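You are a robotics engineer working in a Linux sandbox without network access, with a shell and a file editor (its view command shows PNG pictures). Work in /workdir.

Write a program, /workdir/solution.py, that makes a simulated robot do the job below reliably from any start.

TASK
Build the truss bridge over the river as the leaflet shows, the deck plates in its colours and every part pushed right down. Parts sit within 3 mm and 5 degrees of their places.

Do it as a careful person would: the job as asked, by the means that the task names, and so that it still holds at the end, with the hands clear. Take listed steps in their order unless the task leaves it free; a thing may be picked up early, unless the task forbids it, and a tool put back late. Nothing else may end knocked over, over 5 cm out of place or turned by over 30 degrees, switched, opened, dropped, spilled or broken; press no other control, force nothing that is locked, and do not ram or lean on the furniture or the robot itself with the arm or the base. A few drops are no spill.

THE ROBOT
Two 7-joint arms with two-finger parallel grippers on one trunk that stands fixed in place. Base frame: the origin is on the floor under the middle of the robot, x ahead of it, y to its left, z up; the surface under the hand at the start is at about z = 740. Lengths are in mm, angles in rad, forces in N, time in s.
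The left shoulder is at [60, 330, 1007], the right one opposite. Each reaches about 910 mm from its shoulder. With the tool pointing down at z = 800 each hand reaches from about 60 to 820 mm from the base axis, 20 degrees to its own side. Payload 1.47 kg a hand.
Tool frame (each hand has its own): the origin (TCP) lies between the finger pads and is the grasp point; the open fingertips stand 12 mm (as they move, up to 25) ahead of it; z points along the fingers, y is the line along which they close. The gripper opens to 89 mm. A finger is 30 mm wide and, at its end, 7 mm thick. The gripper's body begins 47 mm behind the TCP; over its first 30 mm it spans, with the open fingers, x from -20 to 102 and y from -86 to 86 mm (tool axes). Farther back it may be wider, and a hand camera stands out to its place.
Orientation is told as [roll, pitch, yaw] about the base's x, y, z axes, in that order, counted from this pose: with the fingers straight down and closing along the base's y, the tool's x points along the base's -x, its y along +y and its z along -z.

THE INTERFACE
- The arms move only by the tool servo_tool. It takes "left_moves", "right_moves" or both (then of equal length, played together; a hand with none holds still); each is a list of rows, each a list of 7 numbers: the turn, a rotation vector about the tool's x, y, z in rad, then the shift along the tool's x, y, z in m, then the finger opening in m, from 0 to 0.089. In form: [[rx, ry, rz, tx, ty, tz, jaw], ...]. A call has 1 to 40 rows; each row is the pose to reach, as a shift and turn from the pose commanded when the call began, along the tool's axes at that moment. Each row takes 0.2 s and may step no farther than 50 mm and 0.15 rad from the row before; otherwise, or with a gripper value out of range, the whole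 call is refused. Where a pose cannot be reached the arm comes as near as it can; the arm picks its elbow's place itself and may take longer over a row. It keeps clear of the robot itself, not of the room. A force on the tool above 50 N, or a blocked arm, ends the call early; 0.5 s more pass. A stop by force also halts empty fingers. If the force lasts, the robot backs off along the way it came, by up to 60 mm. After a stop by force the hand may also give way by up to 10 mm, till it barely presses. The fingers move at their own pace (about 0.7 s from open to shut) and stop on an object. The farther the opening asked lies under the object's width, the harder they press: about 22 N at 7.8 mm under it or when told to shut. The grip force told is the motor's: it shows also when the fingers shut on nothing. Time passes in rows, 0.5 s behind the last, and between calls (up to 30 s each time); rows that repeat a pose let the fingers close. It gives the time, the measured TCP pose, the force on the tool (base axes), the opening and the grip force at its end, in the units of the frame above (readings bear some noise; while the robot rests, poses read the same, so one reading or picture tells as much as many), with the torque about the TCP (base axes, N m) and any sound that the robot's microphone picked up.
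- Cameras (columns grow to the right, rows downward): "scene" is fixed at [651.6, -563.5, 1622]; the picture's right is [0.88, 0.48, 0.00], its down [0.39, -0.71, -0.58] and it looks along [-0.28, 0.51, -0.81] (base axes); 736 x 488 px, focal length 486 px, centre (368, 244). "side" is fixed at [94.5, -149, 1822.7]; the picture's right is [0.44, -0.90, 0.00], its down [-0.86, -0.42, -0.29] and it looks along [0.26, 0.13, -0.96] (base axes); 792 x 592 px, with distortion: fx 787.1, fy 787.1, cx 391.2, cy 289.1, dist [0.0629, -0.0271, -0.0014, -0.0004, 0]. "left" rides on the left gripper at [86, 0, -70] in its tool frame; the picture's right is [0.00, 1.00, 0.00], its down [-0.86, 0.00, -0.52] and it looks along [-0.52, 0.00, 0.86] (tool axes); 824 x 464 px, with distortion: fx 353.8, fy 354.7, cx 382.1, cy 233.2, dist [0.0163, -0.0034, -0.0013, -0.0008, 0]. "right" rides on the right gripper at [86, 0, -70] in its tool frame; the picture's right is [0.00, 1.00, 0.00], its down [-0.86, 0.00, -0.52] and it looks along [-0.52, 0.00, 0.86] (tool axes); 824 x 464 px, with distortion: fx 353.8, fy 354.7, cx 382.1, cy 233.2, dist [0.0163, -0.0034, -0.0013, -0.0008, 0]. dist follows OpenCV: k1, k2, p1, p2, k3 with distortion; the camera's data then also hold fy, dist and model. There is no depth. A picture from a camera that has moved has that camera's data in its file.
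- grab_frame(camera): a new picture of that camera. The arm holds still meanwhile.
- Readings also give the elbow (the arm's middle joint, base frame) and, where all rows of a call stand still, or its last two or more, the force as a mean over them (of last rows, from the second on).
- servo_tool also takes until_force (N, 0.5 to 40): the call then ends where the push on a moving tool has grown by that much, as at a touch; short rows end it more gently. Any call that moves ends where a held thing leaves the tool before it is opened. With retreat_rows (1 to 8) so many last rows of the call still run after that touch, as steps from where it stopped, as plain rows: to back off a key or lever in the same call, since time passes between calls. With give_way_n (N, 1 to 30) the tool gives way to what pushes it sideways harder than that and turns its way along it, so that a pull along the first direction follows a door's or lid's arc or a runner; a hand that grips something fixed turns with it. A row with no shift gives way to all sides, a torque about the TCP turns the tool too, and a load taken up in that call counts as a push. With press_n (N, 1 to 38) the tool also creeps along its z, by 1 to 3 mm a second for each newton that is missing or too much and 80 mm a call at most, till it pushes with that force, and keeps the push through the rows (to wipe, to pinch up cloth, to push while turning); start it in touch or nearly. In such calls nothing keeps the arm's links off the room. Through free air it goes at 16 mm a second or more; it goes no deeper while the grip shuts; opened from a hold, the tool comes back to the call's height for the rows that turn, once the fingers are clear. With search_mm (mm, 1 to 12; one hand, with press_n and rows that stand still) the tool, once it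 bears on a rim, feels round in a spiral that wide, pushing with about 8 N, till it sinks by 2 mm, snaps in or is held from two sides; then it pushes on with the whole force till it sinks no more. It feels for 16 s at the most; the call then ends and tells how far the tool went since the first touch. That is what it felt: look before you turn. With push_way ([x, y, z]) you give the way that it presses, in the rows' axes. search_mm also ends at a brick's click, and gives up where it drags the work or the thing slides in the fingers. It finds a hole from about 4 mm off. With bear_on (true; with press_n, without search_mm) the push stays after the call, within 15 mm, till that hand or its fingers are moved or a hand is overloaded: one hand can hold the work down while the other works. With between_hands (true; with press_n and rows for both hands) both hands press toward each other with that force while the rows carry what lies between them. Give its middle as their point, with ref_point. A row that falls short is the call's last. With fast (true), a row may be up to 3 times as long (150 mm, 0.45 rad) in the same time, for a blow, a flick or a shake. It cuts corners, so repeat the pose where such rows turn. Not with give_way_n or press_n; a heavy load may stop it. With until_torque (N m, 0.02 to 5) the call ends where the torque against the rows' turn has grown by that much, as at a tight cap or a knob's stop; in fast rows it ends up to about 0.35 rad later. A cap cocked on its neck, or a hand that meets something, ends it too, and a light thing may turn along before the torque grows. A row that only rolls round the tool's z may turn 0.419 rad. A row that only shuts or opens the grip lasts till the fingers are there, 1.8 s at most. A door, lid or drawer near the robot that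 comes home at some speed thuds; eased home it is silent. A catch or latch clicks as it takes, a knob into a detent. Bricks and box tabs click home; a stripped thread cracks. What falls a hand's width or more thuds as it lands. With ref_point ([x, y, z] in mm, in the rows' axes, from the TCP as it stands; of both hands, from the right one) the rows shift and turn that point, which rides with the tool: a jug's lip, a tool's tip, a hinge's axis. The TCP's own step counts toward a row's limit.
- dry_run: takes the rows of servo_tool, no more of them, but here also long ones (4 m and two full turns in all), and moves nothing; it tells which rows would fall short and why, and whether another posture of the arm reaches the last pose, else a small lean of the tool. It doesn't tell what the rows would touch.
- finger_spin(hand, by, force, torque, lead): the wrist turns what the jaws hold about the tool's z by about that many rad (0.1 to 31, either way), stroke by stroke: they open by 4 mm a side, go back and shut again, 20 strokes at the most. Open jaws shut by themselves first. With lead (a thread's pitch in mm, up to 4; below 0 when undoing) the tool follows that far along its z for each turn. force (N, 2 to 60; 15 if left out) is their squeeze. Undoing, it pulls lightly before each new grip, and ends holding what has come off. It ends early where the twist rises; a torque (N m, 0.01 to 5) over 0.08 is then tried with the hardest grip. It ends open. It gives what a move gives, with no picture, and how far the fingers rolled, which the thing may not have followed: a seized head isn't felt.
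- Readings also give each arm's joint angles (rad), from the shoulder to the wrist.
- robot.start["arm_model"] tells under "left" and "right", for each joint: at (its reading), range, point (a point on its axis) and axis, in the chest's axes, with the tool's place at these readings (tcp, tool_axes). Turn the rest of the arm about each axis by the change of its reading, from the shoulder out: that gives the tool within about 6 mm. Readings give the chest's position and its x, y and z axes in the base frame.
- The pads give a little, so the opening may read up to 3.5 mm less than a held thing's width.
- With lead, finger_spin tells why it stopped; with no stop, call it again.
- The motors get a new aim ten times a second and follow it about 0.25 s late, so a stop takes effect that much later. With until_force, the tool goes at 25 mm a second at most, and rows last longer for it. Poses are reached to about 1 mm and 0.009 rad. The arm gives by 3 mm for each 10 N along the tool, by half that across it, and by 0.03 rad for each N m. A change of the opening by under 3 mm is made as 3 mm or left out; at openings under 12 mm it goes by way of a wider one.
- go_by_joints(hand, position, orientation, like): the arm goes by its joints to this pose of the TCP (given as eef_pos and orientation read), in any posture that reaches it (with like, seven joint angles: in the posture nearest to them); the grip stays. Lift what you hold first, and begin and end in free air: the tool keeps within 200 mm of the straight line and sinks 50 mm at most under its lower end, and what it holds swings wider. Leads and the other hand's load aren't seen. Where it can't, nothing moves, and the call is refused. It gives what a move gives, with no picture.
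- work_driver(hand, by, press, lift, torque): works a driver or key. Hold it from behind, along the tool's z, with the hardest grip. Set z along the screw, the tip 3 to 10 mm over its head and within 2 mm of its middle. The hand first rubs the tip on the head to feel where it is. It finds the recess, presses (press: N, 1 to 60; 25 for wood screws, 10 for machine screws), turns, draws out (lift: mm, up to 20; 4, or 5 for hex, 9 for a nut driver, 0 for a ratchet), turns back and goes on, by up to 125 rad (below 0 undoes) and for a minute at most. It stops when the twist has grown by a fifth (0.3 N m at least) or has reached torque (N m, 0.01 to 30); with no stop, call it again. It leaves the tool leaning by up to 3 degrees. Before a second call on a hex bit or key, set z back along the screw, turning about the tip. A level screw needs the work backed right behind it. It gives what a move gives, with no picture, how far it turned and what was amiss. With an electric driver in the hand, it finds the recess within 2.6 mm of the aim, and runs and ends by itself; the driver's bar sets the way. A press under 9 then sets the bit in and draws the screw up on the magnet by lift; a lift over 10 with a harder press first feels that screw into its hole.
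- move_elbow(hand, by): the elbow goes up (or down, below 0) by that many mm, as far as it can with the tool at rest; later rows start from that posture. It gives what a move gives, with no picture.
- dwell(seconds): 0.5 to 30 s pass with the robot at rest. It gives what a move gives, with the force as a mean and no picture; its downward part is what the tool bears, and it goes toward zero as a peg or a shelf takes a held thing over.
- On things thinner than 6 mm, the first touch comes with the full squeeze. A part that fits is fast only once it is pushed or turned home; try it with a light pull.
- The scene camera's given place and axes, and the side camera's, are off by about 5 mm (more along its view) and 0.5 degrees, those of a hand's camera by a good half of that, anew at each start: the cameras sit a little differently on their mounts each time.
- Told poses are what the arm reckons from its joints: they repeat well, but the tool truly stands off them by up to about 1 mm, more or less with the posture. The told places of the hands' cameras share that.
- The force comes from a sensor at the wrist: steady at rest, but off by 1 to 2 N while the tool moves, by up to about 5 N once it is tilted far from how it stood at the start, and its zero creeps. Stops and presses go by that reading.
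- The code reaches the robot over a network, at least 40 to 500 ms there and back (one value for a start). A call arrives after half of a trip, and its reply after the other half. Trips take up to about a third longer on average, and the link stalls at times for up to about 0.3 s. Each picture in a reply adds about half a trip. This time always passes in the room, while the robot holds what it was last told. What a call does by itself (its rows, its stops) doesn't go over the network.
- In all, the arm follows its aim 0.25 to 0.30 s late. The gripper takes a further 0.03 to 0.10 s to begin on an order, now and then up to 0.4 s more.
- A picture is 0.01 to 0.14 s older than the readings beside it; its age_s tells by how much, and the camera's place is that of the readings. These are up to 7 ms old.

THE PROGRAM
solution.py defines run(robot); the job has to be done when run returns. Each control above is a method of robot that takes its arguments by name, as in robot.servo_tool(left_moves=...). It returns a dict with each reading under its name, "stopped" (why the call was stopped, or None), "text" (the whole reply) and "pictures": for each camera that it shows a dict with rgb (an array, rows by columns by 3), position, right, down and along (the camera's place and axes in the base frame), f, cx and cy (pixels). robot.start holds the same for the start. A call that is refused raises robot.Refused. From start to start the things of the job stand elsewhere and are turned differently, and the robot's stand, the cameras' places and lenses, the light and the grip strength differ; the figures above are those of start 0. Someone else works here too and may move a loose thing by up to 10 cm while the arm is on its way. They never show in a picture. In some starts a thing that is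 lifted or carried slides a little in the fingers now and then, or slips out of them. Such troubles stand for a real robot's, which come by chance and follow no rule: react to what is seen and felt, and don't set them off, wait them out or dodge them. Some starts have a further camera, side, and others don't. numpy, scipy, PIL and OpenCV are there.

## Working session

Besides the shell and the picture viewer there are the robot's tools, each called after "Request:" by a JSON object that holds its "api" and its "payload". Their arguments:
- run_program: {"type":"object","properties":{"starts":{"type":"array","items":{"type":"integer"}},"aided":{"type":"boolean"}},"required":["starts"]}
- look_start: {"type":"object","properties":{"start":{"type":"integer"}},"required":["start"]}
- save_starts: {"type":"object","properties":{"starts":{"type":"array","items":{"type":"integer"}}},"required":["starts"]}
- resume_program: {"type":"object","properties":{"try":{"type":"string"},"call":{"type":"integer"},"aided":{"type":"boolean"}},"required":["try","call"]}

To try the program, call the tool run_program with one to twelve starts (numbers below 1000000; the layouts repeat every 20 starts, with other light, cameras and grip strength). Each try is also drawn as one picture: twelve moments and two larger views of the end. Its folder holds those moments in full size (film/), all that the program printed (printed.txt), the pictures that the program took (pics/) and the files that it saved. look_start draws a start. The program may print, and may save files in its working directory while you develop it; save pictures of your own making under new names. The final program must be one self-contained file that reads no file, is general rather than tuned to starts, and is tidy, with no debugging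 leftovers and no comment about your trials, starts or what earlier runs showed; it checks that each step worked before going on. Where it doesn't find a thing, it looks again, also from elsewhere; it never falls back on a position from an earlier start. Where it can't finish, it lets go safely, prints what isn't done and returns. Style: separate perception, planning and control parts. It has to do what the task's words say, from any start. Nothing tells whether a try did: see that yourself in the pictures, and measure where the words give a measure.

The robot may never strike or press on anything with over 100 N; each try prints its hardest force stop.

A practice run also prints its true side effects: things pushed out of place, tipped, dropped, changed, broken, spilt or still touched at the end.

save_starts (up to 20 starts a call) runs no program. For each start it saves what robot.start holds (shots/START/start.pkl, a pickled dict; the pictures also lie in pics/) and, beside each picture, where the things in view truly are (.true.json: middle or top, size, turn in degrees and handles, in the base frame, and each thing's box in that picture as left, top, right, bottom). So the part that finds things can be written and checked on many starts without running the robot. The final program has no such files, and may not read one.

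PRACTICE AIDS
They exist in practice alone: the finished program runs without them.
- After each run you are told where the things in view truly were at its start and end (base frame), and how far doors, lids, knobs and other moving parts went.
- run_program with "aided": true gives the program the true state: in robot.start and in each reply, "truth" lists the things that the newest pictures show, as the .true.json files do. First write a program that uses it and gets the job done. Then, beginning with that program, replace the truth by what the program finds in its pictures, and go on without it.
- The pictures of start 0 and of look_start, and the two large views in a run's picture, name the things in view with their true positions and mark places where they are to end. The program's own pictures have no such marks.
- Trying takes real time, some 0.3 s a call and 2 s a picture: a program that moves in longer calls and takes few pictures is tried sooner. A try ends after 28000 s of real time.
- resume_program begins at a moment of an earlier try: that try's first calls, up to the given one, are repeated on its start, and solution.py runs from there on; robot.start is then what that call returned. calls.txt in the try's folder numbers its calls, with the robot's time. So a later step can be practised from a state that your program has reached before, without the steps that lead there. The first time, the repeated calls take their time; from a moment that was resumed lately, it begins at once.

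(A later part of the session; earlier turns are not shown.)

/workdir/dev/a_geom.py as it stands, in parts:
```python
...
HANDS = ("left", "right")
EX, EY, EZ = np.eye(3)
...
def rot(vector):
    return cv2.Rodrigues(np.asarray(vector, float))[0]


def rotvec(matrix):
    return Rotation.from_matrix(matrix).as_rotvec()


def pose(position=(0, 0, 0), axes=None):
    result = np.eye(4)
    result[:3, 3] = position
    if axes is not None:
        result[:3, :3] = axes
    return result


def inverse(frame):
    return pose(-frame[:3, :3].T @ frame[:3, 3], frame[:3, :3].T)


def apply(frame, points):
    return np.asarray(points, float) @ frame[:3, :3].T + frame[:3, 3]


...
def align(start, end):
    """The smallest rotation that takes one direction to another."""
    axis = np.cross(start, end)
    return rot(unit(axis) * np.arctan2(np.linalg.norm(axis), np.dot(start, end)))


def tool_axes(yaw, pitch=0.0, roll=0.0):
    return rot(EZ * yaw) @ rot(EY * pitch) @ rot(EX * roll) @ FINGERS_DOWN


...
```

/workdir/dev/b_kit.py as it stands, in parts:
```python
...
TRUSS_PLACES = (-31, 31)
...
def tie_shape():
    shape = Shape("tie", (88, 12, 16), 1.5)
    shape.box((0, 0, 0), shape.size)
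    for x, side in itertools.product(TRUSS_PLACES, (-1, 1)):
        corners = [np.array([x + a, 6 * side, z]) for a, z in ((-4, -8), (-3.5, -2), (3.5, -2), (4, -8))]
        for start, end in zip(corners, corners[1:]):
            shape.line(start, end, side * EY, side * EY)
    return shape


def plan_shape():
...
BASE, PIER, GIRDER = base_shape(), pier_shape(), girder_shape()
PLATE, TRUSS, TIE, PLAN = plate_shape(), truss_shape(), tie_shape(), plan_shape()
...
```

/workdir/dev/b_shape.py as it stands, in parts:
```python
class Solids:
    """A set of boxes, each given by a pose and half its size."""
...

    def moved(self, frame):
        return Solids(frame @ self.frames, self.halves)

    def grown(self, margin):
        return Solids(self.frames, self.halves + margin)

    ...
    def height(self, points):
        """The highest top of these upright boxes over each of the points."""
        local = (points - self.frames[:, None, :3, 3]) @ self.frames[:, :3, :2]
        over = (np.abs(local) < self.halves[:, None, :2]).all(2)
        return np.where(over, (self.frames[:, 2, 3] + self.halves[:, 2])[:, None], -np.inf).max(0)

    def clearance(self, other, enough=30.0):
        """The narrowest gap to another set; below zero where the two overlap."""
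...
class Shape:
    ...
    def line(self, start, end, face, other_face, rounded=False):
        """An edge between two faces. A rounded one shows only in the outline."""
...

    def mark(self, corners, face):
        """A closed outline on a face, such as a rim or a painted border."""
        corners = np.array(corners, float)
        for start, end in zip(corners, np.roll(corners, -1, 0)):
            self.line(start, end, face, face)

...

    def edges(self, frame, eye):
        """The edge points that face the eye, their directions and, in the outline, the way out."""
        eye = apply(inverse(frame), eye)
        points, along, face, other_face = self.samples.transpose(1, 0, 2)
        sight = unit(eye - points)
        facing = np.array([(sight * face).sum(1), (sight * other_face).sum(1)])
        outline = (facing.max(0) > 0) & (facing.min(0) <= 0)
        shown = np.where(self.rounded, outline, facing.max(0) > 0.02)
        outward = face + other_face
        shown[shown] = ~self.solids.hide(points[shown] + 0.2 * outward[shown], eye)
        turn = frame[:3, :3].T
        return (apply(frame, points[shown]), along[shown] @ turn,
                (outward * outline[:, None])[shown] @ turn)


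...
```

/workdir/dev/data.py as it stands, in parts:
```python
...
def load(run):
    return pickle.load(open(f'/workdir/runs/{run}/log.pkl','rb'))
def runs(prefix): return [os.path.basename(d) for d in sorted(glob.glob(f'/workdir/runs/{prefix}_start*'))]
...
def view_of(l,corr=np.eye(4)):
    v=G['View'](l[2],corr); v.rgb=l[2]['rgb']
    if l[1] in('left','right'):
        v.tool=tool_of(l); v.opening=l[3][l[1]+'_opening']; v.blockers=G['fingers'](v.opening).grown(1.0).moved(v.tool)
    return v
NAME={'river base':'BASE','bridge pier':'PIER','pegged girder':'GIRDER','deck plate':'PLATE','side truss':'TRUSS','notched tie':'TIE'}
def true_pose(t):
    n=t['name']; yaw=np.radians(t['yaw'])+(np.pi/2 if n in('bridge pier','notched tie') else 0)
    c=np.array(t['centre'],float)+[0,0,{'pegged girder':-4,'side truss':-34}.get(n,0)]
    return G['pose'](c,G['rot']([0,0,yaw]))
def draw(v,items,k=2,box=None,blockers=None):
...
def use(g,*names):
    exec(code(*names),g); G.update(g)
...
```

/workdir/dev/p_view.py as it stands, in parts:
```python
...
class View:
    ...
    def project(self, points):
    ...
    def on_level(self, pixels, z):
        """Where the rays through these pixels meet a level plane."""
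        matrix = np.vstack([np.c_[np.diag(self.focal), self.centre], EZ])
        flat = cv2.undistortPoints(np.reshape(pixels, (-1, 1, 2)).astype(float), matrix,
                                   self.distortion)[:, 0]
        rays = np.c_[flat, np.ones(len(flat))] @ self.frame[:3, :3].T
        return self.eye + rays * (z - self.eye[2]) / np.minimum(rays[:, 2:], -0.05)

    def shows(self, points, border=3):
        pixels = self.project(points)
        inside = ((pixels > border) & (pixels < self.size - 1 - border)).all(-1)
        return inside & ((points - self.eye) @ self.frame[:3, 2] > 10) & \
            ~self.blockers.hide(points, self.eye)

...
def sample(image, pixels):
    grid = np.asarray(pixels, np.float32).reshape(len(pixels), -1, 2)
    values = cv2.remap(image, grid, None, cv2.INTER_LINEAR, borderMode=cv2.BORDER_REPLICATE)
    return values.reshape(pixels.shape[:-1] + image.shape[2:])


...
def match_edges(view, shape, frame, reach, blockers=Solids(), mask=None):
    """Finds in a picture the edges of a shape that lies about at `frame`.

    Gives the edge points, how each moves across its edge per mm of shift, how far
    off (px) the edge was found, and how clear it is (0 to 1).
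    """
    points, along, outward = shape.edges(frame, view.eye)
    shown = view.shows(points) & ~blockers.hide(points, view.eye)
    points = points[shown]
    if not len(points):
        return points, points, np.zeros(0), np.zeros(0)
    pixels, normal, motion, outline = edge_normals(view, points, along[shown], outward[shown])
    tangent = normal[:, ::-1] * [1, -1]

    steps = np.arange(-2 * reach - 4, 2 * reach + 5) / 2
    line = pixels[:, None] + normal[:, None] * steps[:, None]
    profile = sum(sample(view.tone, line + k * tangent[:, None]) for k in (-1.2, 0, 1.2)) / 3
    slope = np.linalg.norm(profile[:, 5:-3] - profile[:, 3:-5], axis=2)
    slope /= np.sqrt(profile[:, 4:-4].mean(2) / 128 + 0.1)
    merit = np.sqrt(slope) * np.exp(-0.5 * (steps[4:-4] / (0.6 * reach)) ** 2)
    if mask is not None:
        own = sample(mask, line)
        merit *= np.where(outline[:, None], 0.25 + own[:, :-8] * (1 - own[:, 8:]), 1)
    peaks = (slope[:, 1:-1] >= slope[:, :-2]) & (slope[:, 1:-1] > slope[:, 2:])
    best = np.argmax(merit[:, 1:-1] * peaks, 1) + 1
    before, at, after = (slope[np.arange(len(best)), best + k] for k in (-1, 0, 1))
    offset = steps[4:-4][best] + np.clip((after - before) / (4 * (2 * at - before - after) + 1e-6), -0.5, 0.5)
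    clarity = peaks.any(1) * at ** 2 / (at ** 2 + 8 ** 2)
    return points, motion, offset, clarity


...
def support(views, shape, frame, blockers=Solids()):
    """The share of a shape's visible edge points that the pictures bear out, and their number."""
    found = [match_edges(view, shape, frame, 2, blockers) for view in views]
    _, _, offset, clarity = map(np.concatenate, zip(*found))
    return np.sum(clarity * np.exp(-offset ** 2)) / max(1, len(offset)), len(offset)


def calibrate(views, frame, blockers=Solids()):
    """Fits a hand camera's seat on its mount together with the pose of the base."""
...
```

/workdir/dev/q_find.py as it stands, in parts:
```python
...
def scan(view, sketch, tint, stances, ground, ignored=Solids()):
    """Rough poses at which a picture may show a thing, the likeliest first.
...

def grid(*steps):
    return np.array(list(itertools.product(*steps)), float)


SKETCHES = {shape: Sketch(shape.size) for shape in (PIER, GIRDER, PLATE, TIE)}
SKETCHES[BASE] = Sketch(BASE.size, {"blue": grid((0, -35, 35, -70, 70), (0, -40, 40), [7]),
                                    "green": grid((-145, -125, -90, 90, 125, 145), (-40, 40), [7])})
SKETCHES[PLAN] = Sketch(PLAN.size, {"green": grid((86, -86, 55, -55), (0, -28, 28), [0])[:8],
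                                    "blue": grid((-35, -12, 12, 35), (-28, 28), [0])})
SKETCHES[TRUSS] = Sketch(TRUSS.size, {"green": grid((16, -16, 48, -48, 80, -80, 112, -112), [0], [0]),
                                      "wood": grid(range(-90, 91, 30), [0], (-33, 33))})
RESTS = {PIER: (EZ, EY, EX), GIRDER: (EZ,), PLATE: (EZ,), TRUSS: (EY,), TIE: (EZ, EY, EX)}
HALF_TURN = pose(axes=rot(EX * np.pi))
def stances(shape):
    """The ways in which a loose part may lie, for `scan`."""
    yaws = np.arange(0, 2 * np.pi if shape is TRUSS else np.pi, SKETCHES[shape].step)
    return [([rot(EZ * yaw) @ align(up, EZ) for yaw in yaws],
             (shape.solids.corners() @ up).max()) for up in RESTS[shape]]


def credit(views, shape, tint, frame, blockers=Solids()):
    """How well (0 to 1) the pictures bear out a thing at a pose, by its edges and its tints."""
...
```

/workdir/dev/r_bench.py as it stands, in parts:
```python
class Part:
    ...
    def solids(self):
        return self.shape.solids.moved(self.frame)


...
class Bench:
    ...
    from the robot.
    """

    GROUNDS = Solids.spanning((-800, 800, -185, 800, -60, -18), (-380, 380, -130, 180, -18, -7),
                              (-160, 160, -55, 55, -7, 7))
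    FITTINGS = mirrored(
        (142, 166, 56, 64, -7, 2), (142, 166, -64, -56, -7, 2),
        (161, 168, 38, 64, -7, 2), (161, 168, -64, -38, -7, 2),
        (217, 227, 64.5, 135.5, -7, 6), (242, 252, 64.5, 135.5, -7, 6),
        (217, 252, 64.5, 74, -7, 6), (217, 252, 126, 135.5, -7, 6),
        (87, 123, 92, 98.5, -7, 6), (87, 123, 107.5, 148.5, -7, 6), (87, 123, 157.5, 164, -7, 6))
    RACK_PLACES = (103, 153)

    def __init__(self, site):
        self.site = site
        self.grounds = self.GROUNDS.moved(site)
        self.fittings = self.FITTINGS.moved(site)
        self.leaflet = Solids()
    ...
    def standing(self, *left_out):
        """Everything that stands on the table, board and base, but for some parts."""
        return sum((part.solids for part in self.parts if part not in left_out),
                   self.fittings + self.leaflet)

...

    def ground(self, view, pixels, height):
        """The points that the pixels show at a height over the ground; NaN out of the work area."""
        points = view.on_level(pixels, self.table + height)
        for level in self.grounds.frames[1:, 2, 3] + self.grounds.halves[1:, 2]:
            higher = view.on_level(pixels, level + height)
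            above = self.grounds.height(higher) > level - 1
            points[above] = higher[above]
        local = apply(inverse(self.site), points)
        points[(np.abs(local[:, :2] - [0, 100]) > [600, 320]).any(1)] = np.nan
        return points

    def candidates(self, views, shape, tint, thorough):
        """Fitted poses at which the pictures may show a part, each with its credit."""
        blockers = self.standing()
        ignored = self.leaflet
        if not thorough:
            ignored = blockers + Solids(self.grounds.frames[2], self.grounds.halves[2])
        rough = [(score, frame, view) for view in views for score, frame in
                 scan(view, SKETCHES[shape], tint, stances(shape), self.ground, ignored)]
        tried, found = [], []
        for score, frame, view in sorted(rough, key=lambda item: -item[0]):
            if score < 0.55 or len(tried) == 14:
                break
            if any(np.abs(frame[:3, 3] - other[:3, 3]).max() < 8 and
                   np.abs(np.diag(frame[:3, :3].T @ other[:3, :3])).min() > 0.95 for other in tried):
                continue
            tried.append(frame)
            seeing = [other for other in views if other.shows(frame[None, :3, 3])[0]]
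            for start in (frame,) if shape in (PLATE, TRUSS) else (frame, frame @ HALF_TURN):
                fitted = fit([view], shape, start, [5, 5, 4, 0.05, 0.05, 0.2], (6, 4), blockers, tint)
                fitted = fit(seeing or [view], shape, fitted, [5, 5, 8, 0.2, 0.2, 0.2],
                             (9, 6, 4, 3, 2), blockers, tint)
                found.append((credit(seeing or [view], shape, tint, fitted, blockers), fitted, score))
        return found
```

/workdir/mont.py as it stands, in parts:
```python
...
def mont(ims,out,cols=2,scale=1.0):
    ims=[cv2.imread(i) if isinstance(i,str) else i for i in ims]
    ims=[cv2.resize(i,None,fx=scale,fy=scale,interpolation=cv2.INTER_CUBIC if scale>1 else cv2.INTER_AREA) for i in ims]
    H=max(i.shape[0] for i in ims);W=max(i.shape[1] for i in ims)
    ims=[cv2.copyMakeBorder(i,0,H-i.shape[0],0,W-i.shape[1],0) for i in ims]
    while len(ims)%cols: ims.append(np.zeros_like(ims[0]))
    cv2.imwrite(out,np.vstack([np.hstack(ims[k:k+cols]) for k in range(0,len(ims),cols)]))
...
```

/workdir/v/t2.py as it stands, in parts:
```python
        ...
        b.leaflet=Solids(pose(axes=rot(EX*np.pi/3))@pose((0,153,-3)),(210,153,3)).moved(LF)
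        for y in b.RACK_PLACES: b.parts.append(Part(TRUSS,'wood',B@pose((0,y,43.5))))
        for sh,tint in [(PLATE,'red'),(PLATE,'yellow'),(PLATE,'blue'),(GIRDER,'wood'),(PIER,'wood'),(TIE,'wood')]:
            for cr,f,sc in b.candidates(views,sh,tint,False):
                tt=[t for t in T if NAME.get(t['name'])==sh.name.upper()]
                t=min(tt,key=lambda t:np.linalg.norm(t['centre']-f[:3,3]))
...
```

```bash
cd /workdir && cat > v/t4.py <<'E'
import sys; sys.path.insert(0,'dev'); sys.path.insert(0,'.')
from data import *; from mont import mont
use(globals(),'a_geom','b_shape','b_kit','p_view','q_find','r_bench')
cal=pickle.load(open('v/cal006.pkl','rb'))
R=sum((pickle.load(open(f'v/t2_{k}.pkl','rb')) for k in (0,1)),[])
print([(r['run'][-2:],round(r['cr'],2),r['d'].round(0)) for r in R if r['sh']=='girder'][:6])
ims=[]
for run,h,c in(('006_start27','left',[650.0, 352.0, 745.0]),('006_start21','left',[586.0, 287.0, 745.0]),('006_start31','right',[408.0, -322.0, 756.0])):
    r=max([r for r in R if r['run']==run and r['h']==h and r['t']['centre']==c and np.linalg.norm(r['d'])<25],key=lambda r:r['cr'])
    L=load(run)
    for l in L[:-1]:
        if l[1]==h and (l[0] in('first','sur0','sur1') or str(c) in l[0]):
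            v=view_of(l,cal[run,h][0]); u=v.project(r['f'][:3,3]); k=3 if 'part' not in l[0] else 1.5; w=280/k
            im=draw(v,[(PLATE,r['f'])],k,(u[0]-w/2,u[1]-w/2,w,w))
            ims.append(im if im.size else np.zeros((10,10,3),np.uint8))
mont(ims,'v/a.png',4,1)
E
python v/t4.py | sed 's/np.float64//g'
```

```text
[('20', (0.68), array([-2., -1., -5.])), ('20', (0.81), array([-2., -2., -8.])), ('20', (0.38), array([-1., 25., -5.])), ('20', (0.57), array([-2., 26., -8.])), ('20', (0.33), array([ -2., -26.,  -5.])), ('20', (0.52), array([ -2., -26.,  -7.]))]
```

View /workdir/v/a.png

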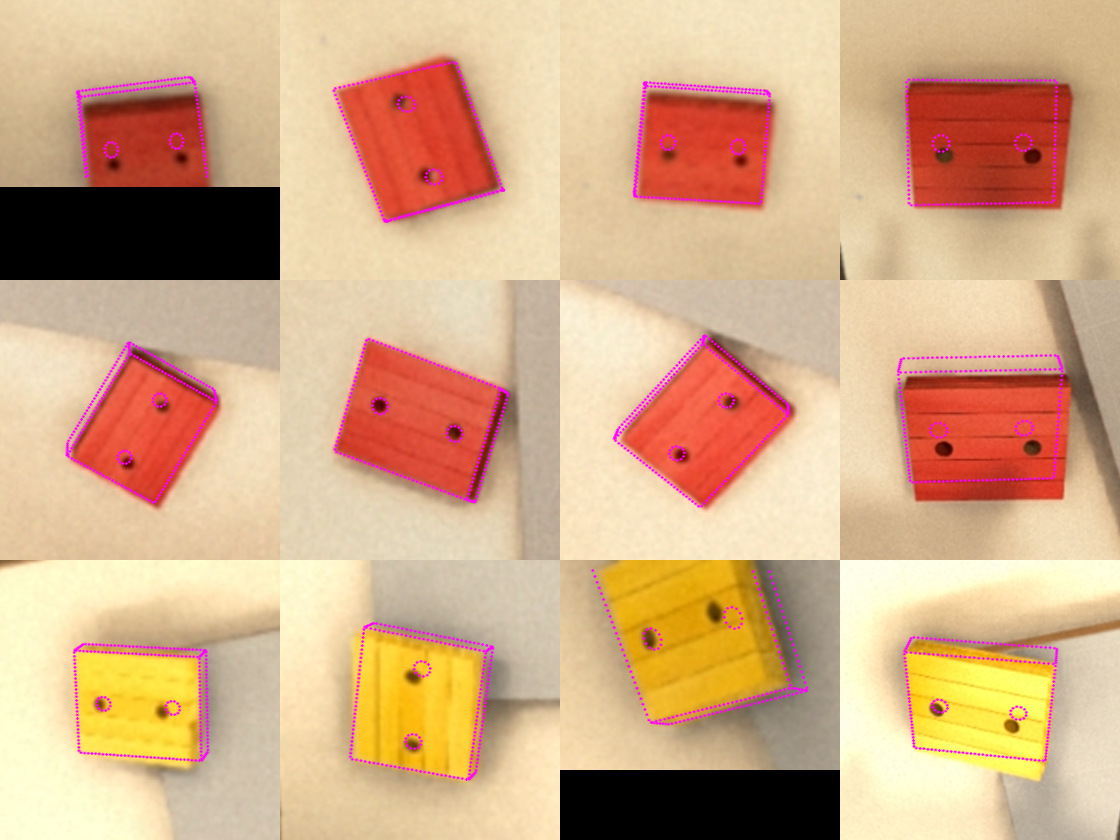

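```bash
cd /workdir && python - <<'E'
p='dev/b_shape.py'; s=open(p).read()
s=s.replace('''    def edges(self, frame, eye):
        """The edge points that face the eye, their directions and, in the outline, the way out."""''','''    def edges(self, frame, eye, creases=True):
        """The edge points that face the eye, their directions and, in the outline, the way out."""''')
s=s.replace('''        outward = face + other_face
''','''        if not creases:
            shown &= outline | (face == other_face).all(1)
        outward = face + other_face
''')
open(p,'w').write(s)
p='dev/p_view.py'; s=open(p).read()
s=s.replace("points, along, outward = shape.edges(frame, view.eye)\n    shown","points, along, outward = shape.edges(frame, view.eye, creases=reach < 3)\n    shown")
s=s.replace('''    if mask is not None:
        own = sample(mask, line)
        merit *= np.where(outline[:, None], 0.25 + own[:, :-8] * (1 - own[:, 8:]), 1)
''','''    fitting = np.ones_like(merit)
    if mask is not None:
        own = sample(mask, line)
        before, after = own[:, :-8], own[:, 8:]
        fitting = 0.2 + 0.8 * np.where(outline[:, None], before * (1 - after), np.maximum(before, after))
''')
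s=s.replace("best = np.argmax(merit[:, 1:-1] * peaks, 1) + 1","best = np.argmax((merit * fitting)[:, 1:-1] * peaks, 1) + 1")
s=s.replace("clarity = peaks.any(1) * at ** 2 / (at ** 2 + 8 ** 2)","clarity = peaks.any(1) * fitting[np.arange(len(best)), best] * at ** 2 / (at ** 2 + 8 ** 2)")
open(p,'w').write(s)
p='dev/r_bench.py'; s=open(p).read()
s=s.replace("if shape in (PLATE, TRUSS)","if shape in (PLATE, GIRDER, TRUSS)")
open(p,'w').write(s)
E
export OMP_NUM_THREADS=1 OPENBLAS_NUM_THREADS=1; (python v/t2.py 0 > v/o0.txt 2>&1 & python v/t2.py 1 > v/o1.txt 2>&1; wait); python v/t3.py 2>&1| sed 's/np.float64//g' | head -60
```

```text
plate n 330 own 66 good 62 credit [0.58 0.66 0.75 0.85] scan [0.6  0.87 0.92] pen [-23.89  -6.27  -1.55]
   d mean [-0.08  0.38 -0.76] sd [0.94 0.99 1.54] tilt err [1.65 5.04 7.7 ]
   BAD 006_start20 left [628.0, 334.0, 745.0] 0 cr 0.85 tilt 1 pen -6.9 [ 3.9  -1.09 -6.11]
   BAD 006_start29 right [406.0, -364.0, 745.0] 0 cr 0.75 tilt 4 pen -7.8 [-0.69 -1.41 -5.84]
   BAD 006_start29 right [608.0, -286.0, 745.0] 0 cr 0.80 tilt 2 pen -6.8 [ 3.19 -1.34 -5.9 ]
   BAD 006_start21 left [586.0, 287.0, 745.0] 0 cr 0.83 tilt 2 pen -8.5 [ 2.13 -2.37 -7.4 ]
   false [((0.42), -6), ((0.41), -19), ((0.4), -18), ((0.39), -6), ((0.38), -4), ((0.38), -7), ((0.38), -6), ((0.38), -6), ((0.38), -23), ((0.37), -19)]
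girder n 231 own 20 good 17 credit [0.64 0.64 0.69 0.78] scan [0.8  0.83 0.86] pen [-3.18 -2.17  0.46]
   d mean [0.07 0.2  1.2 ] sd [1.1  1.38 1.42] tilt err [1.11 2.34 2.42]
   BAD 006_start23 left [319.0, -40.0, 760.0] 0 cr 0.68 tilt 1 pen 3.2 [-0.79  1.86  4.61]
   BAD 006_start25 left [234.0, 80.0, 758.0] 25 cr 0.37 tilt 6 pen -16.6 [ -2.48  -2.75 -12.15]
   BAD 006_start25 right [234.0, 80.0, 758.0] 25 cr 0.40 tilt 3 pen -12.6 [-2.23  3.15 -6.31]
   false [((0.49), -6), ((0.48), -3), ((0.46), -4), ((0.45), -1), ((0.44), 1), ((0.44), -12), ((0.43), 1), ((0.43), -2), ((0.42), -11), ((0.41), -7)]
pier n 616 own 16 good 15 credit [0.51 0.57 0.64 0.76] scan [0.76 0.81 0.84] pen [-20.59  -3.19  -1.13]
   d mean [ 0.27  0.28 -0.63] sd [1.03 1.07 1.37] tilt err [0.38 0.86 0.97]
   BAD 006_start36 left [620.0, 245.0, 782.0] 0 cr 0.66 tilt 170 pen -10.8 [-1.63  4.5  -1.34]
   false [((0.63), 13), ((0.61), 12), ((0.56), 19), ((0.56), 16), ((0.55), 19), ((0.55), 16), ((0.55), 17), ((0.55), 15), ((0.54), 14), ((0.54), 17)]
tie n 616 own 29 good 12 credit [0.65 0.73 0.75 0.81] scan [0.87 0.87 0.9 ] pen [-3.65 -2.91 -1.43]
   d mean [-0.18  0.61 -0.81] sd [0.51 1.01 1.25] tilt err [1.93 4.66 5.71]
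   BAD 006_start20 left [341.0, 265.0, 759.0] 0 cr 0.71 tilt 179 pen -3.0 [ 0.06  0.72 -2.27]
   BAD 006_start20 left [320.0, 327.0, 759.0] 0 cr 0.72 tilt 179 pen -2.4 [ 0.83  1.28 -1.98]
   BAD 006_start23 left [370.0, 178.0, 759.0] 0 cr 0.62 tilt 178 pen -1.8 [-1.38 -0.26 -0.89]
   BAD 006_start26 left [378.0, 150.0, 759.0] 0 cr 0.79 tilt 179 pen -31.4 [-0.79  1.75  1.33]
   BAD 006_start26 left [299.0, 223.0, 759.0] 0 cr 0.74 tilt 179 pen -0.6 [-1.41  1.42 -0.36]
   BAD 006_start29 left [331.0, 266.0, 759.0] 0 cr 0.76 tilt 179 pen 0.6 [0.95 0.43 0.87]
   BAD 006_start29 right [285.0, -196.0, 759.0] 0 cr 0.75 tilt 179 pen -2.2 [ 0.74  1.7  -1.84]
   BAD 006_start34 left [307.0, 195.0, 759.0] 0 cr 0.79 tilt 179 pen -2.8 [-1.1   0.08 -2.12]
   BAD 006_start21 left [346.0, 237.0, 759.0] 0 cr 0.69 tilt 179 pen -3.0 [-0.32 -1.77  2.73]
   BAD 006_start21 left [320.0, 277.0, 759.0] 0 cr 0.65 tilt 178 pen 1.0 [-0.76 -1.72  1.37]
   BAD 006_start21 right [370.0, -221.0, 759.0] 0 cr 0.73 tilt 177 pen -1.4 [ 1.08  1.06 -0.82]
   BAD 006_start25 left [306.0, 276.0, 759.0] 0 cr 0.67 tilt 180 pen 1.1 [ 1.64 -0.8   1.17]
   BAD 006_start25 right [272.0, -354.0, 748.0] 0 cr 0.69 tilt 177 pen -1.0 [ 0.94 -0.36 -0.54]
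   BAD 006_start27 left [341.0, 228.0, 759.0] 0 cr 0.67 tilt 175 pen -3.7 [-1.57  0.93 -0.66]
   BAD 006_start27 right [348.0, -227.0, 759.0] 0 cr 0.60 tilt 179 pen -0.4 [-1.32  2.39 -0.16]
   BAD 006_start35 right [233.0, -244.0, 757.0] 17 cr 0.61 tilt 15 pen 3.5 [ 1.68 -1.06  4.18]
   BAD 006_start38 right [408.0, -175.0, 759.0] 0 cr 0.75 tilt 180 pen 1.0 [-1.8  -0.96  1.11]
   false [((0.57), -4), ((0.57), -3), ((0.56), -2), ((0.56), -6), ((0.55), -8), ((0.54), -2), ((0.54), -8), ((0.54), -8), ((0.53), -3), ((0.53), -3)]
```

```bash
cd /workdir && cat > v/t4.py <<'E'
import sys; sys.path.insert(0,'dev'); sys.path.insert(0,'.')
from data import *; from mont import mont
use(globals(),'a_geom','b_shape','b_kit','p_view','q_find','r_bench')
cal=pickle.load(open('v/cal006.pkl','rb'))
R=sum((pickle.load(open(f'v/t2_{k}.pkl','rb')) for k in (0,1)),[])
ims=[]; done=set()
for r in sorted(R,key=lambda r:-r['cr']):
    key=(r['run'],tuple(r['t']['centre']))
    if r['t']['tilt']>60 and np.linalg.norm(r['d'])<8 and key not in done and abs(r['tilt']-90)<10:
        L=load(r['run']); h=r['h']; sh=PIER if r['sh']=='pier' else TIE
        for l in L[:-1]:
            if l[1]==h and str(r['t']['centre']) in l[0]:
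                done.add(key); v=view_of(l,cal[r['run'],h][0])
                f=fit([v],sh,r['f'],[3,3,2,.03,.03,.1],(8,5,3,2,2),tint=None); print(key,r['sh'],f[:3,3],support([v],sh,f))
                u=v.project(f[:3,3]); k=2; w=270
                ims.append(draw(v,[(sh,f)],k,(u[0]-w/2,u[1]-w/2,w,w)))
mont(ims[:6],'v/a.png',3,1)
E
python v/t4.py | sed 's/np.float64//g'
```

```text
('006_start29', (603.0, 386.0, 756.0)) pier [603.82 385.82 755.27] ((0.8112859757902152), 224)
('006_start34', (577.0, 287.0, 746.0)) tie [576.2  287.27 745.01] ((0.8048689426664313), 193)
('006_start36', (367.0, -212.0, 746.0)) tie [ 366.79 -210.72  745.7 ] ((0.8370080584071723), 193)
('006_start35', (560.0, -375.0, 756.0)) pier [ 560.15 -375.7   755.1 ] ((0.7385542046569348), 226)
('006_start27', (484.0, -151.0, 767.0)) pier [ 483.07 -150.42  766.29] ((0.74891098694922), 225)
```

View /workdir/v/a.png

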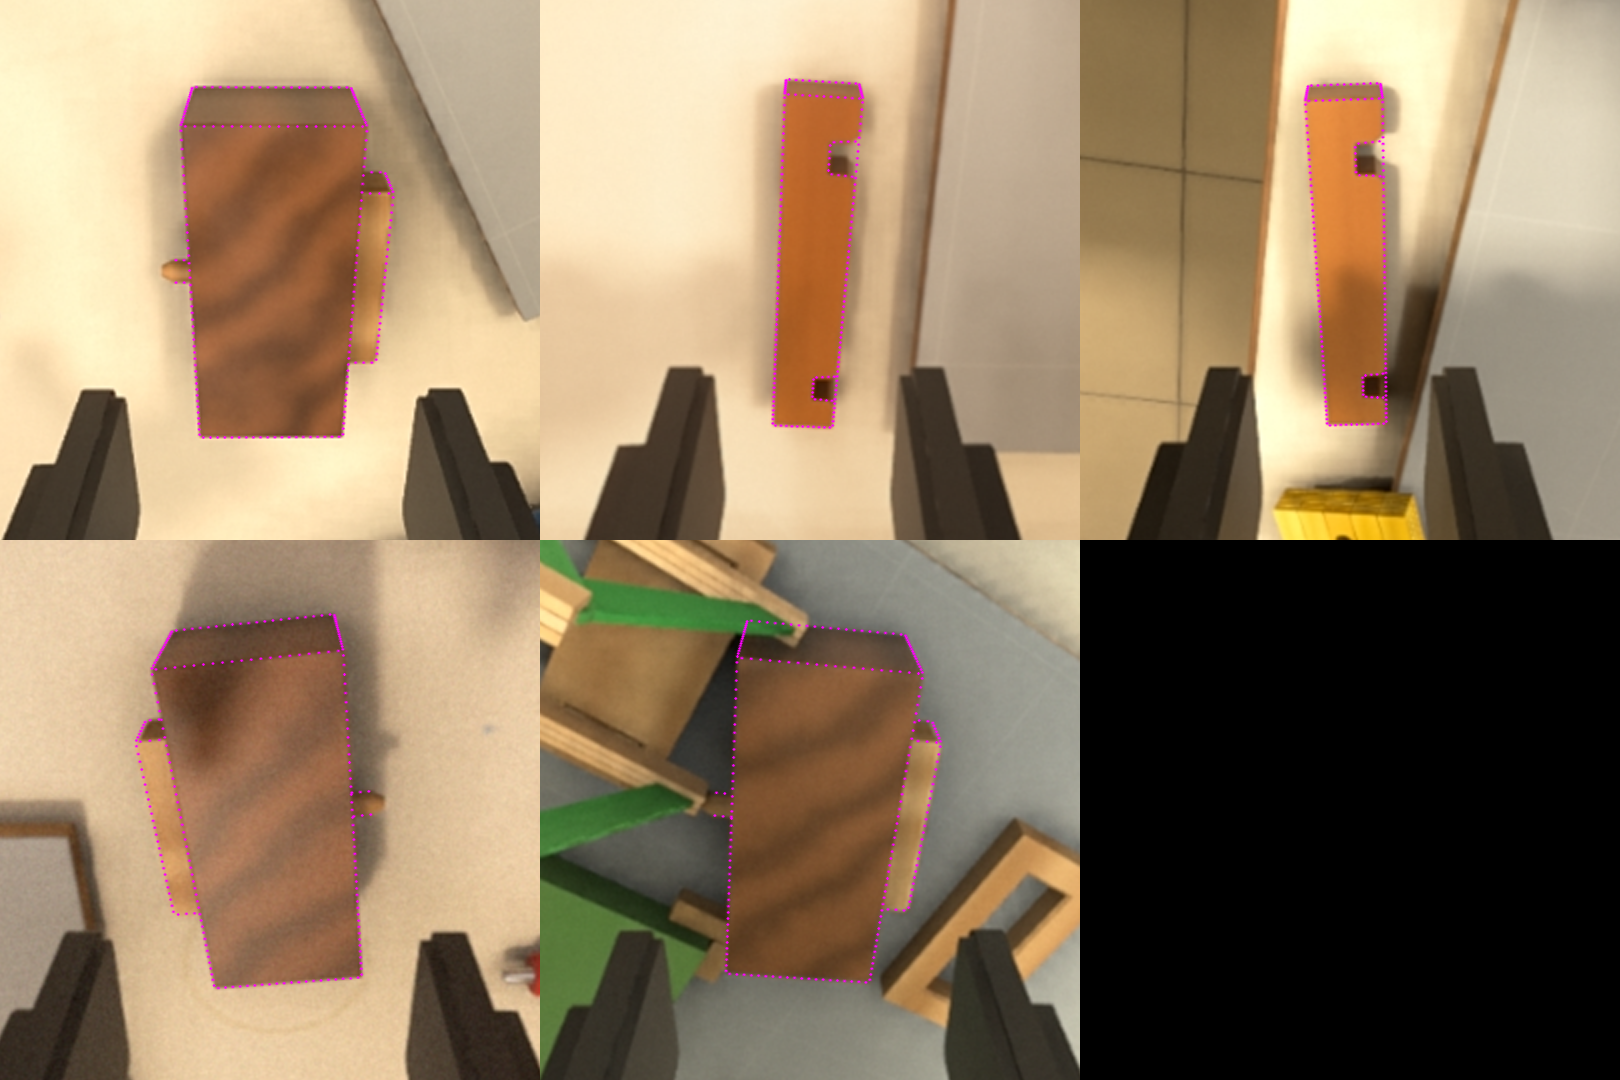

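```bash
cd /workdir && python - <<'E'
p='dev/b_kit.py'; s=open(p).read()
s=s.replace('''    for x, side in itertools.product(TRUSS_PLACES, (-1, 1)):
        corners = [np.array([x + a, 6 * side, z]) for a, z in ((-4, -8), (-3.5, -2), (3.5, -2), (4, -8))]
        for start, end in zip(corners, corners[1:]):
            shape.line(start, end, side * EY, side * EY)
''','''    for x, side in itertools.product(TRUSS_PLACES, (-1, 1)):
        shape.erase((x, 6 * side, -8), 4.5)
        corners = [np.array([x + a, 6 * side, z]) for a, z in ((-4, -8), (-3.5, -2), (3.5, -2), (4, -8))]
        for start, end in zip(corners, corners[1:]):
            shape.line(start, end, side * EY, side * EY)
        shape.line(np.array([x + 4.5 * side, -5, -8]), np.array([x + 4.5 * side, 5, -8]), -EZ, -EZ)
''')
s=s.replace("shape.erase((x, 6 * side, -8), 4.5)","shape.erase((x, 6 * side, -8), 4.4)")
open(p,'w').write(s)
p='dev/b_shape.py'; s=open(p).read()
s=s.replace('''    def mark(self''','''    def erase(self, point, radius):
        kept = np.linalg.norm(self.samples[:, 0] - point, axis=1) > radius
        self.samples, self.rounded = self.samples[kept], self.rounded[kept]

    def mark(self''')
s=s.replace('''    def moved(self, frame):''','''    def __getitem__(self, index):
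        return Solids(self.frames[index], self.halves[index])

    def moved(self, frame):''')
open(p,'w').write(s)
p='dev/a_geom.py'; s=open(p).read()
s=s.replace('''def tool_axes(''','''def grid(*steps):
    return np.array(list(itertools.product(*steps)), float)


def upper_face(frame):
    """Which of a frame's six axis directions points most nearly up."""
    heights = frame[2, :3]
    axis = np.argmax(np.abs(heights))
    return np.sign(heights[axis]) * np.eye(3)[axis]


def tool_axes(''')
open(p,'w').write(s)
p='dev/q_find.py'; s=open(p).read()
s=s.replace('''def grid(*steps):
    return np.array(list(itertools.product(*steps)), float)


''','')
open(p,'w').write(s)
p='dev/r_bench.py'; s=open(p).read()
s=s.replace('''        (217, 227, 64.5, 135.5, -7, 6), (242, 252, 64.5, 135.5, -7, 6),
        (217, 252, 64.5, 74, -7, 6), (217, 252, 126, 135.5, -7, 6),''','''        (217, 227, 64.5, 135.5, -7, 4), (242, 252, 64.5, 135.5, -7, 4),
        (217, 252, 64.5, 74, -7, 4), (217, 252, 126, 135.5, -7, 4),''')
s=s[:s.index('    def ground(self')]+'''    def floors(self):
        """The level surfaces on which a loose part may lie, the lowest first."""
        decks = [part.solids[0].grown([0, 2, 9]) for part in self.parts
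                 if part.seated and part.shape is GIRDER]
        return sum(decks, self.grounds)

    def ground(self, view, pixels, height):
        """The points that the pixels show at a height over a floor; NaN out of the work area."""
        floors = self.floors()
        points = view.on_level(pixels, self.table + height)
        for level in floors.frames[1:, 2, 3] + floors.halves[1:, 2]:
            higher = view.on_level(pixels, level + height)
            above = floors.height(higher) > level - 1
            points[above] = higher[above]
        local = apply(inverse(self.site), points)
        points[(np.abs(local[:, :2] - [0, 100]) > [600, 320]).any(1)] = np.nan
        return points

    def laid_flat(self, shape, frame):
        """The nearest pose in which a part lies on one of its faces."""
        up = upper_face(frame)
        floors = self.floors()
        floors = floors[floors.frames[:, 2, 3] < max(frame[2, 3], self.table)]
        level = max(floors.height(frame[None, :3, 3])[0], self.table)
        return pose([*frame[:2, 3], level - (shape.solids.corners() @ up).min()],
                    align(frame[:3, :3] @ up, EZ) @ frame[:3, :3])

    def slope(self, shape, frame):
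        """The tilt (a rotation vector) that the ground under a part would give it."""
        points = apply(frame, grid(*[np.linspace(-0.5, 0.5, 7)] * 3) * (shape.size + 4))
        heights = np.maximum((self.grounds + self.fittings).height(points), self.table)
        terms = np.c_[points[:, :2] - frame[:2, 3], np.ones(len(points))]
        rise_x, rise_y, _ = np.linalg.lstsq(terms, heights, rcond=None)[0]
        return np.array([rise_y, -rise_x, 0])

    def locate(self, views, part, reach):
        """Fits a loose part, lying flat if the pictures allow it; gives its credit and pose."""
        shape, blockers, obstacles = part.shape, self.standing(part), self.obstacles(part)
        reaches = (reach, reach * 2 // 3, 4, 3, 2, 2)

        def trial(start, spread, bonus, sunk):
            frame = fit(views, shape, start, spread, reaches, blockers, part.tint)
            if not -sunk < shape.solids.moved(frame).clearance(obstacles) < 7:
                return 0.0, frame
            bonus += 0.02 * (frame[2, 2] > 0.7)
            return credit(views, shape, part.tint, frame, blockers) + bonus, frame

        flat, free = [5, 5, 0.05, 1e-4, 1e-4, 0.2], [5, 5, 3, 0.15, 0.15, 0.2]
        laid = self.laid_flat(shape, part.frame)
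        trials = [trial(laid, flat, 0.04, 2.5)]
        slope = self.slope(shape, laid)
        if trials[0][0] < 0.7 or np.abs(slope).max() > 0.01:
            trials.append(trial(part.frame, free, 0, 9))
        if np.abs(slope).max() > 0.05:
            for gain in (0.8, 1.6):
                leaning = pose(laid[:3, 3], rot(gain * slope) @ laid[:3, :3])
                leaning[2, 3] -= min(0, shape.solids.moved(leaning).clearance(self.grounds))
                trials.append(trial(leaning, free, 0, 9))
        return max(trials, key=lambda item: item[0])

    def candidates(self, views, shape, tint, thorough):
        """The parts of one kind that the pictures may show, with their credits."""
        ignored = self.leaflet if thorough else self.standing() + self.grounds[2]
        rough = [item for view in views for item in
                 scan(view, SKETCHES[shape], tint, stances(shape), self.ground, ignored)]
        tried, found = [], []
        for score, frame in sorted(rough, key=lambda item: -item[0]):
            if score < 0.6 or len(tried) == (24 if thorough else 12):
                break
            if any(np.abs(frame[:3, 3] - other[:3, 3]).max() < 6 and
                   np.abs(np.diag(frame[:3, :3].T @ other[:3, :3])).min() > 0.95 for other in tried):
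                continue
            tried.append(frame)
            for start in (frame, frame @ HALF_TURN) if shape in (PIER, TIE) else (frame,):
                part = Part(shape, tint, start)
                worth, part.frame = self.locate(showing(views, start), part, 7)
                found.append((worth, part))
        return sorted(found, key=lambda item: -item[0])


def showing(views, frame):
    """The views that show the middle of a thing, or all of them if none does."""
    return [view for view in views if view.shows(frame[None, :3, 3], 10)[0]] or views
'''
open(p,'w').write(s)
s=open('v/t2.py').read()
a=s.index("        st=[([B"); b=s.index("        for y in b.RACK")
s=s[:a]+'''        print(run,h,end=' ')
        LF=pose([*lf[0]['centre'][:2],740],rot(EZ*np.radians(lf[0]['yaw'])))@pose([0,-96.5,0]) if lf else B@pose([0,210,-18])
        b.leaflet=Solids(pose(axes=rot(EX*np.pi/3))@pose((0,153,-3)),(210,153,3)).moved(LF)
'''+s[b:]
s=s.replace("            for cr,f,sc in b.candidates(views,sh,tint,False):\n","            C=b.candidates(views,sh,tint,False); new=[]\n            for cr,p in C:\n                f=p.frame; sc=0\n                if cr>0.6 and all(p.solids.clearance(q.solids)>-3 for q in new): new.append(p)\n")
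s=s.replace("B=B))\n","B=B))\n            b.parts+=new\n")
open('v/t2.py','w').write(s)
E
export OMP_NUM_THREADS=1 OPENBLAS_NUM_THREADS=1; (python v/t2.py 0 > v/o0.txt 2>&1 & python v/t2.py 1 > v/o1.txt 2>&1; wait); tail -3 v/o0.txt; python v/t3.py 2>&1| sed 's/np.float64//g' | head -60
```

```text
006_start34 right 19s
006_start36 left 20s
006_start36 right 17s
plate n 218 own 66 good 65 credit [0.66 0.71 0.77 0.88] scan [0. 0. 0.] pen [-6.08 -0.9  -0.03]
   d mean [-0.12  0.41 -0.23] sd [0.93 1.01 0.85] tilt err [0.   0.44 6.28]
   BAD 006_start21 left [305.0, 345.0, 756.0] 0 cr 0.63 tilt 1 pen 3.9 [-0.15 -2.19  4.16]
   false [((0.45), -6), ((0.45), -7), ((0.43), -7), ((0.43), -8), ((0.43), -6), ((0.42), -6), ((0.42), -7), ((0.41), 0), ((0.41), -4), ((0.4), -6)]
girder n 153 own 20 good 15 credit [0.6  0.67 0.71 0.85] scan [0. 0. 0.] pen [-0.7  -0.36 -0.06]
   d mean [0.16 0.2  0.6 ] sd [1.13 1.18 1.27] tilt err [0.   0.56 0.78]
   BAD 006_start29 right [269.0, 60.0, 760.0] 0 cr 0.68 tilt 1 pen 1.8 [ 3.64 -2.    4.41]
   BAD 006_start21 left [269.0, 10.0, 760.0] 0 cr 0.68 tilt 1 pen 3.6 [ 2.28 -0.98  5.74]
   BAD 006_start27 left [269.0, 10.0, 760.0] 0 cr 0.62 tilt 2 pen 2.8 [0.17 4.07 6.03]
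   BAD 006_start35 right [269.0, 60.0, 760.0] 0 cr 0.62 tilt 1 pen 3.5 [ 1.6  -4.55  5.91]
   BAD 006_start38 right [319.0, 60.0, 760.0] 0 cr 0.79 tilt 1 pen 3.1 [-1.79 -3.61  4.83]
   false [((0.62), 0), ((0.53), 0), ((0.52), 0), ((0.51), 0), ((0.51), 0), ((0.5), 0), ((0.48), 0), ((0.48), 0), ((0.47), 0), ((0.47), 0)]
pier n 526 own 22 good 22 credit [0.56 0.61 0.66 0.81] scan [0. 0. 0.] pen [-3.28 -2.07 -0.03]
   d mean [-0.09  0.39 -0.58] sd [0.87 0.94 0.99] tilt err [0.   0.02 0.46]
   false [((0.46), 0), ((0.46), 0), ((0.44), -4), ((0.44), 3), ((0.44), 3), ((0.43), -1), ((0.43), -3), ((0.42), 0), ((0.42), -2), ((0.42), 0)]
tie n 528 own 34 good 34 credit [0.64 0.67 0.77 0.85] scan [0. 0. 0.] pen [-3.48 -1.56 -0.03]
   d mean [-0.18  0.42 -0.03] sd [0.94 1.18 0.9 ] tilt err [0.   3.53 5.55]
   false [((0.69), -4), ((0.65), 0), ((0.59), 0), ((0.57), -6), ((0.56), -4), ((0.56), -7), ((0.55), -5), ((0.55), -3), ((0.53), -5), ((0.53), -3)]
```

```bash
cd /workdir && cat > v/t5.py <<'E'
import sys,time; sys.path.insert(0,'dev'); sys.path.insert(0,'.')
from data import *
use(globals(),'a_geom','b_shape','b_kit','p_view','q_find','r_bench')
cal=pickle.load(open('v/cal006.pkl','rb'))
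RR=sum((pickle.load(open(f'v/t2_{k}.pkl','rb')) for k in (0,1)),[])
def V(l,corr,g):
    v=view_of(l,corr)
    v.tone=cv2.GaussianBlur(((v.rgb/160.)**g*160/g).astype(np.float32),(0,0),0.7); return v
for g in map(float,sys.argv[1:]):
    C=[];D={}
    for run in runs('006'):
        L=load(run)
        for h in HANDS:
            if (run,h) not in cal or (h=='right' and run[-2:] in('23','26')): continue
            views=[V(l,np.eye(4),g) for l in L[:-1] if l[1]==h and l[0].startswith('cal')]
            corr,B=calibrate(views,cal[run,h][1]); C.append(np.r_[corr[:3,3],1000*rotvec(corr[:3,:3])])
            for l in L[:-1]:
                if l[1]==h and l[0].startswith('part'):
                    t=[t for t in L[-1][4] if str(t['centre']) in l[0] and t['name'] in l[0]][0]
                    if t['tilt']>1: continue
                    sh=globals()[NAME[t['name']]]; v=V(l,corr,g); f0=true_pose(t)
                    f=fit([v],sh,f0,[3,3,3,.001,.001,.05],(5,3,2,2)); D.setdefault(sh.name,[]).append(apply(inverse(v.tool),f[:3,3])-apply(inverse(v.tool),f0[:3,3]))
    print('gamma',g,'corr mean',np.mean(C,0),'sd',np.std(C,0))
    for k,d in D.items(): print('  ',k,len(d),np.median(d,0),np.std(d,0))
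E
export OMP_NUM_THREADS=1 OPENBLAS_NUM_THREADS=1; (python v/t5.py 1 1.5 > v/o0.txt 2>&1 & python v/t5.py 2.2 > v/o1.txt 2>&1; wait); cat v/o0.txt v/o1.txt
```

```text
gamma 1.0 corr mean [ 0.34  0.54 -1.88 -0.09  0.09  0.7 ] sd [1.5  1.81 2.63 3.   2.68 2.91]
   girder 11 [-0.22 -0.32 -0.21] [0.74 0.9  0.43]
   plate 60 [-0.71  0.06  0.74] [0.97 0.79 0.64]
   tie 31 [0.07 0.12 0.35] [0.7  0.94 0.89]
   pier 16 [-0.25  0.22  0.74] [0.94 0.85 0.63]
gamma 1.5 corr mean [ 0.36  0.46 -1.9  -0.32  0.03  0.87] sd [1.49 1.81 2.63 3.02 2.45 3.3 ]
   girder 11 [-0.16 -0.32 -0.23] [0.73 0.88 0.42]
   plate 60 [-0.64  0.06  0.61] [0.97 0.78 0.58]
   tie 31 [0.12 0.18 0.31] [0.7  0.94 0.86]
   pier 16 [-0.41  0.18  0.7 ] [0.91 0.85 0.63]
gamma 2.2 corr mean [ 0.4   0.35 -1.98 -0.64 -0.12  1.1 ] sd [1.5  1.82 2.63 3.11 2.16 4.17]
   girder 11 [-0.08 -0.32 -0.27] [0.74 0.84 0.41]
   plate 60 [-0.45  0.05  0.39] [0.98 0.78 0.55]
   tie 31 [0.25 0.25 0.4 ] [0.78 0.94 0.72]
   pier 16 [-0.31  0.2   0.56] [0.92 0.86 0.61]
```

```bash
cd /workdir && cat > v/t6.py <<'E'
import sys; sys.path.insert(0,'dev')
from data import *
use(globals(),'a_geom')
R=sum((pickle.load(open(f'v/t2_{k}.pkl','rb')) for k in (0,1)),[])
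for r in R:
    if (np.linalg.norm(r['d'])>25 and r['cr']>0.55) or (r['sh']=='girder' and '25' in r['run'] and r['cr']>0.4): print(r['run'],r['h'],r['sh'],'%.2f'%r['cr'],apply(inverse(r['B']),r['f'][:3,3]).round(),r['d'].round(),round(r['tilt']),round(r['pen']))
E
python v/t6.py
```

```text
006_start20 left tie 0.69 [  8. 108.  -1.] [ 138. -213.   -2.] 15 -4
006_start23 left tie 0.56 [  5. 108.   3.] [  33. -194.    2.] 15 -7
006_start23 left tie 0.55 [-24. 108.  -0.] [  33. -165.   -1.] 21 -5
006_start26 left girder 0.62 [  45. -101.   -2.] [ -1. -43.  -0.] 0 0
006_start29 left tie 0.56 [ -68. -182.  -12.] [-142. -138.  -13.] 71 -4
006_start36 right tie 0.65 [  18. -182.  -10.] [-29. 205.   2.] 0 0
006_start36 right tie 0.59 [  24. -182.  -10.] [-29. 200.   2.] 180 0
006_start36 right tie 0.57 [110.  95.  37.] [248. 114.  49.] 97 -6
006_start25 left girder 0.60 [ -20. -134.   -4.] [ 3. -1.  0.] 25 -1
006_start25 right girder 0.69 [ -20. -135.   -4.] [ 2.  0. -0.] 25 -1
006_start25 right girder 0.44 [ -11. -134.   -0.] [ 3. -9.  4.] 25 1
```

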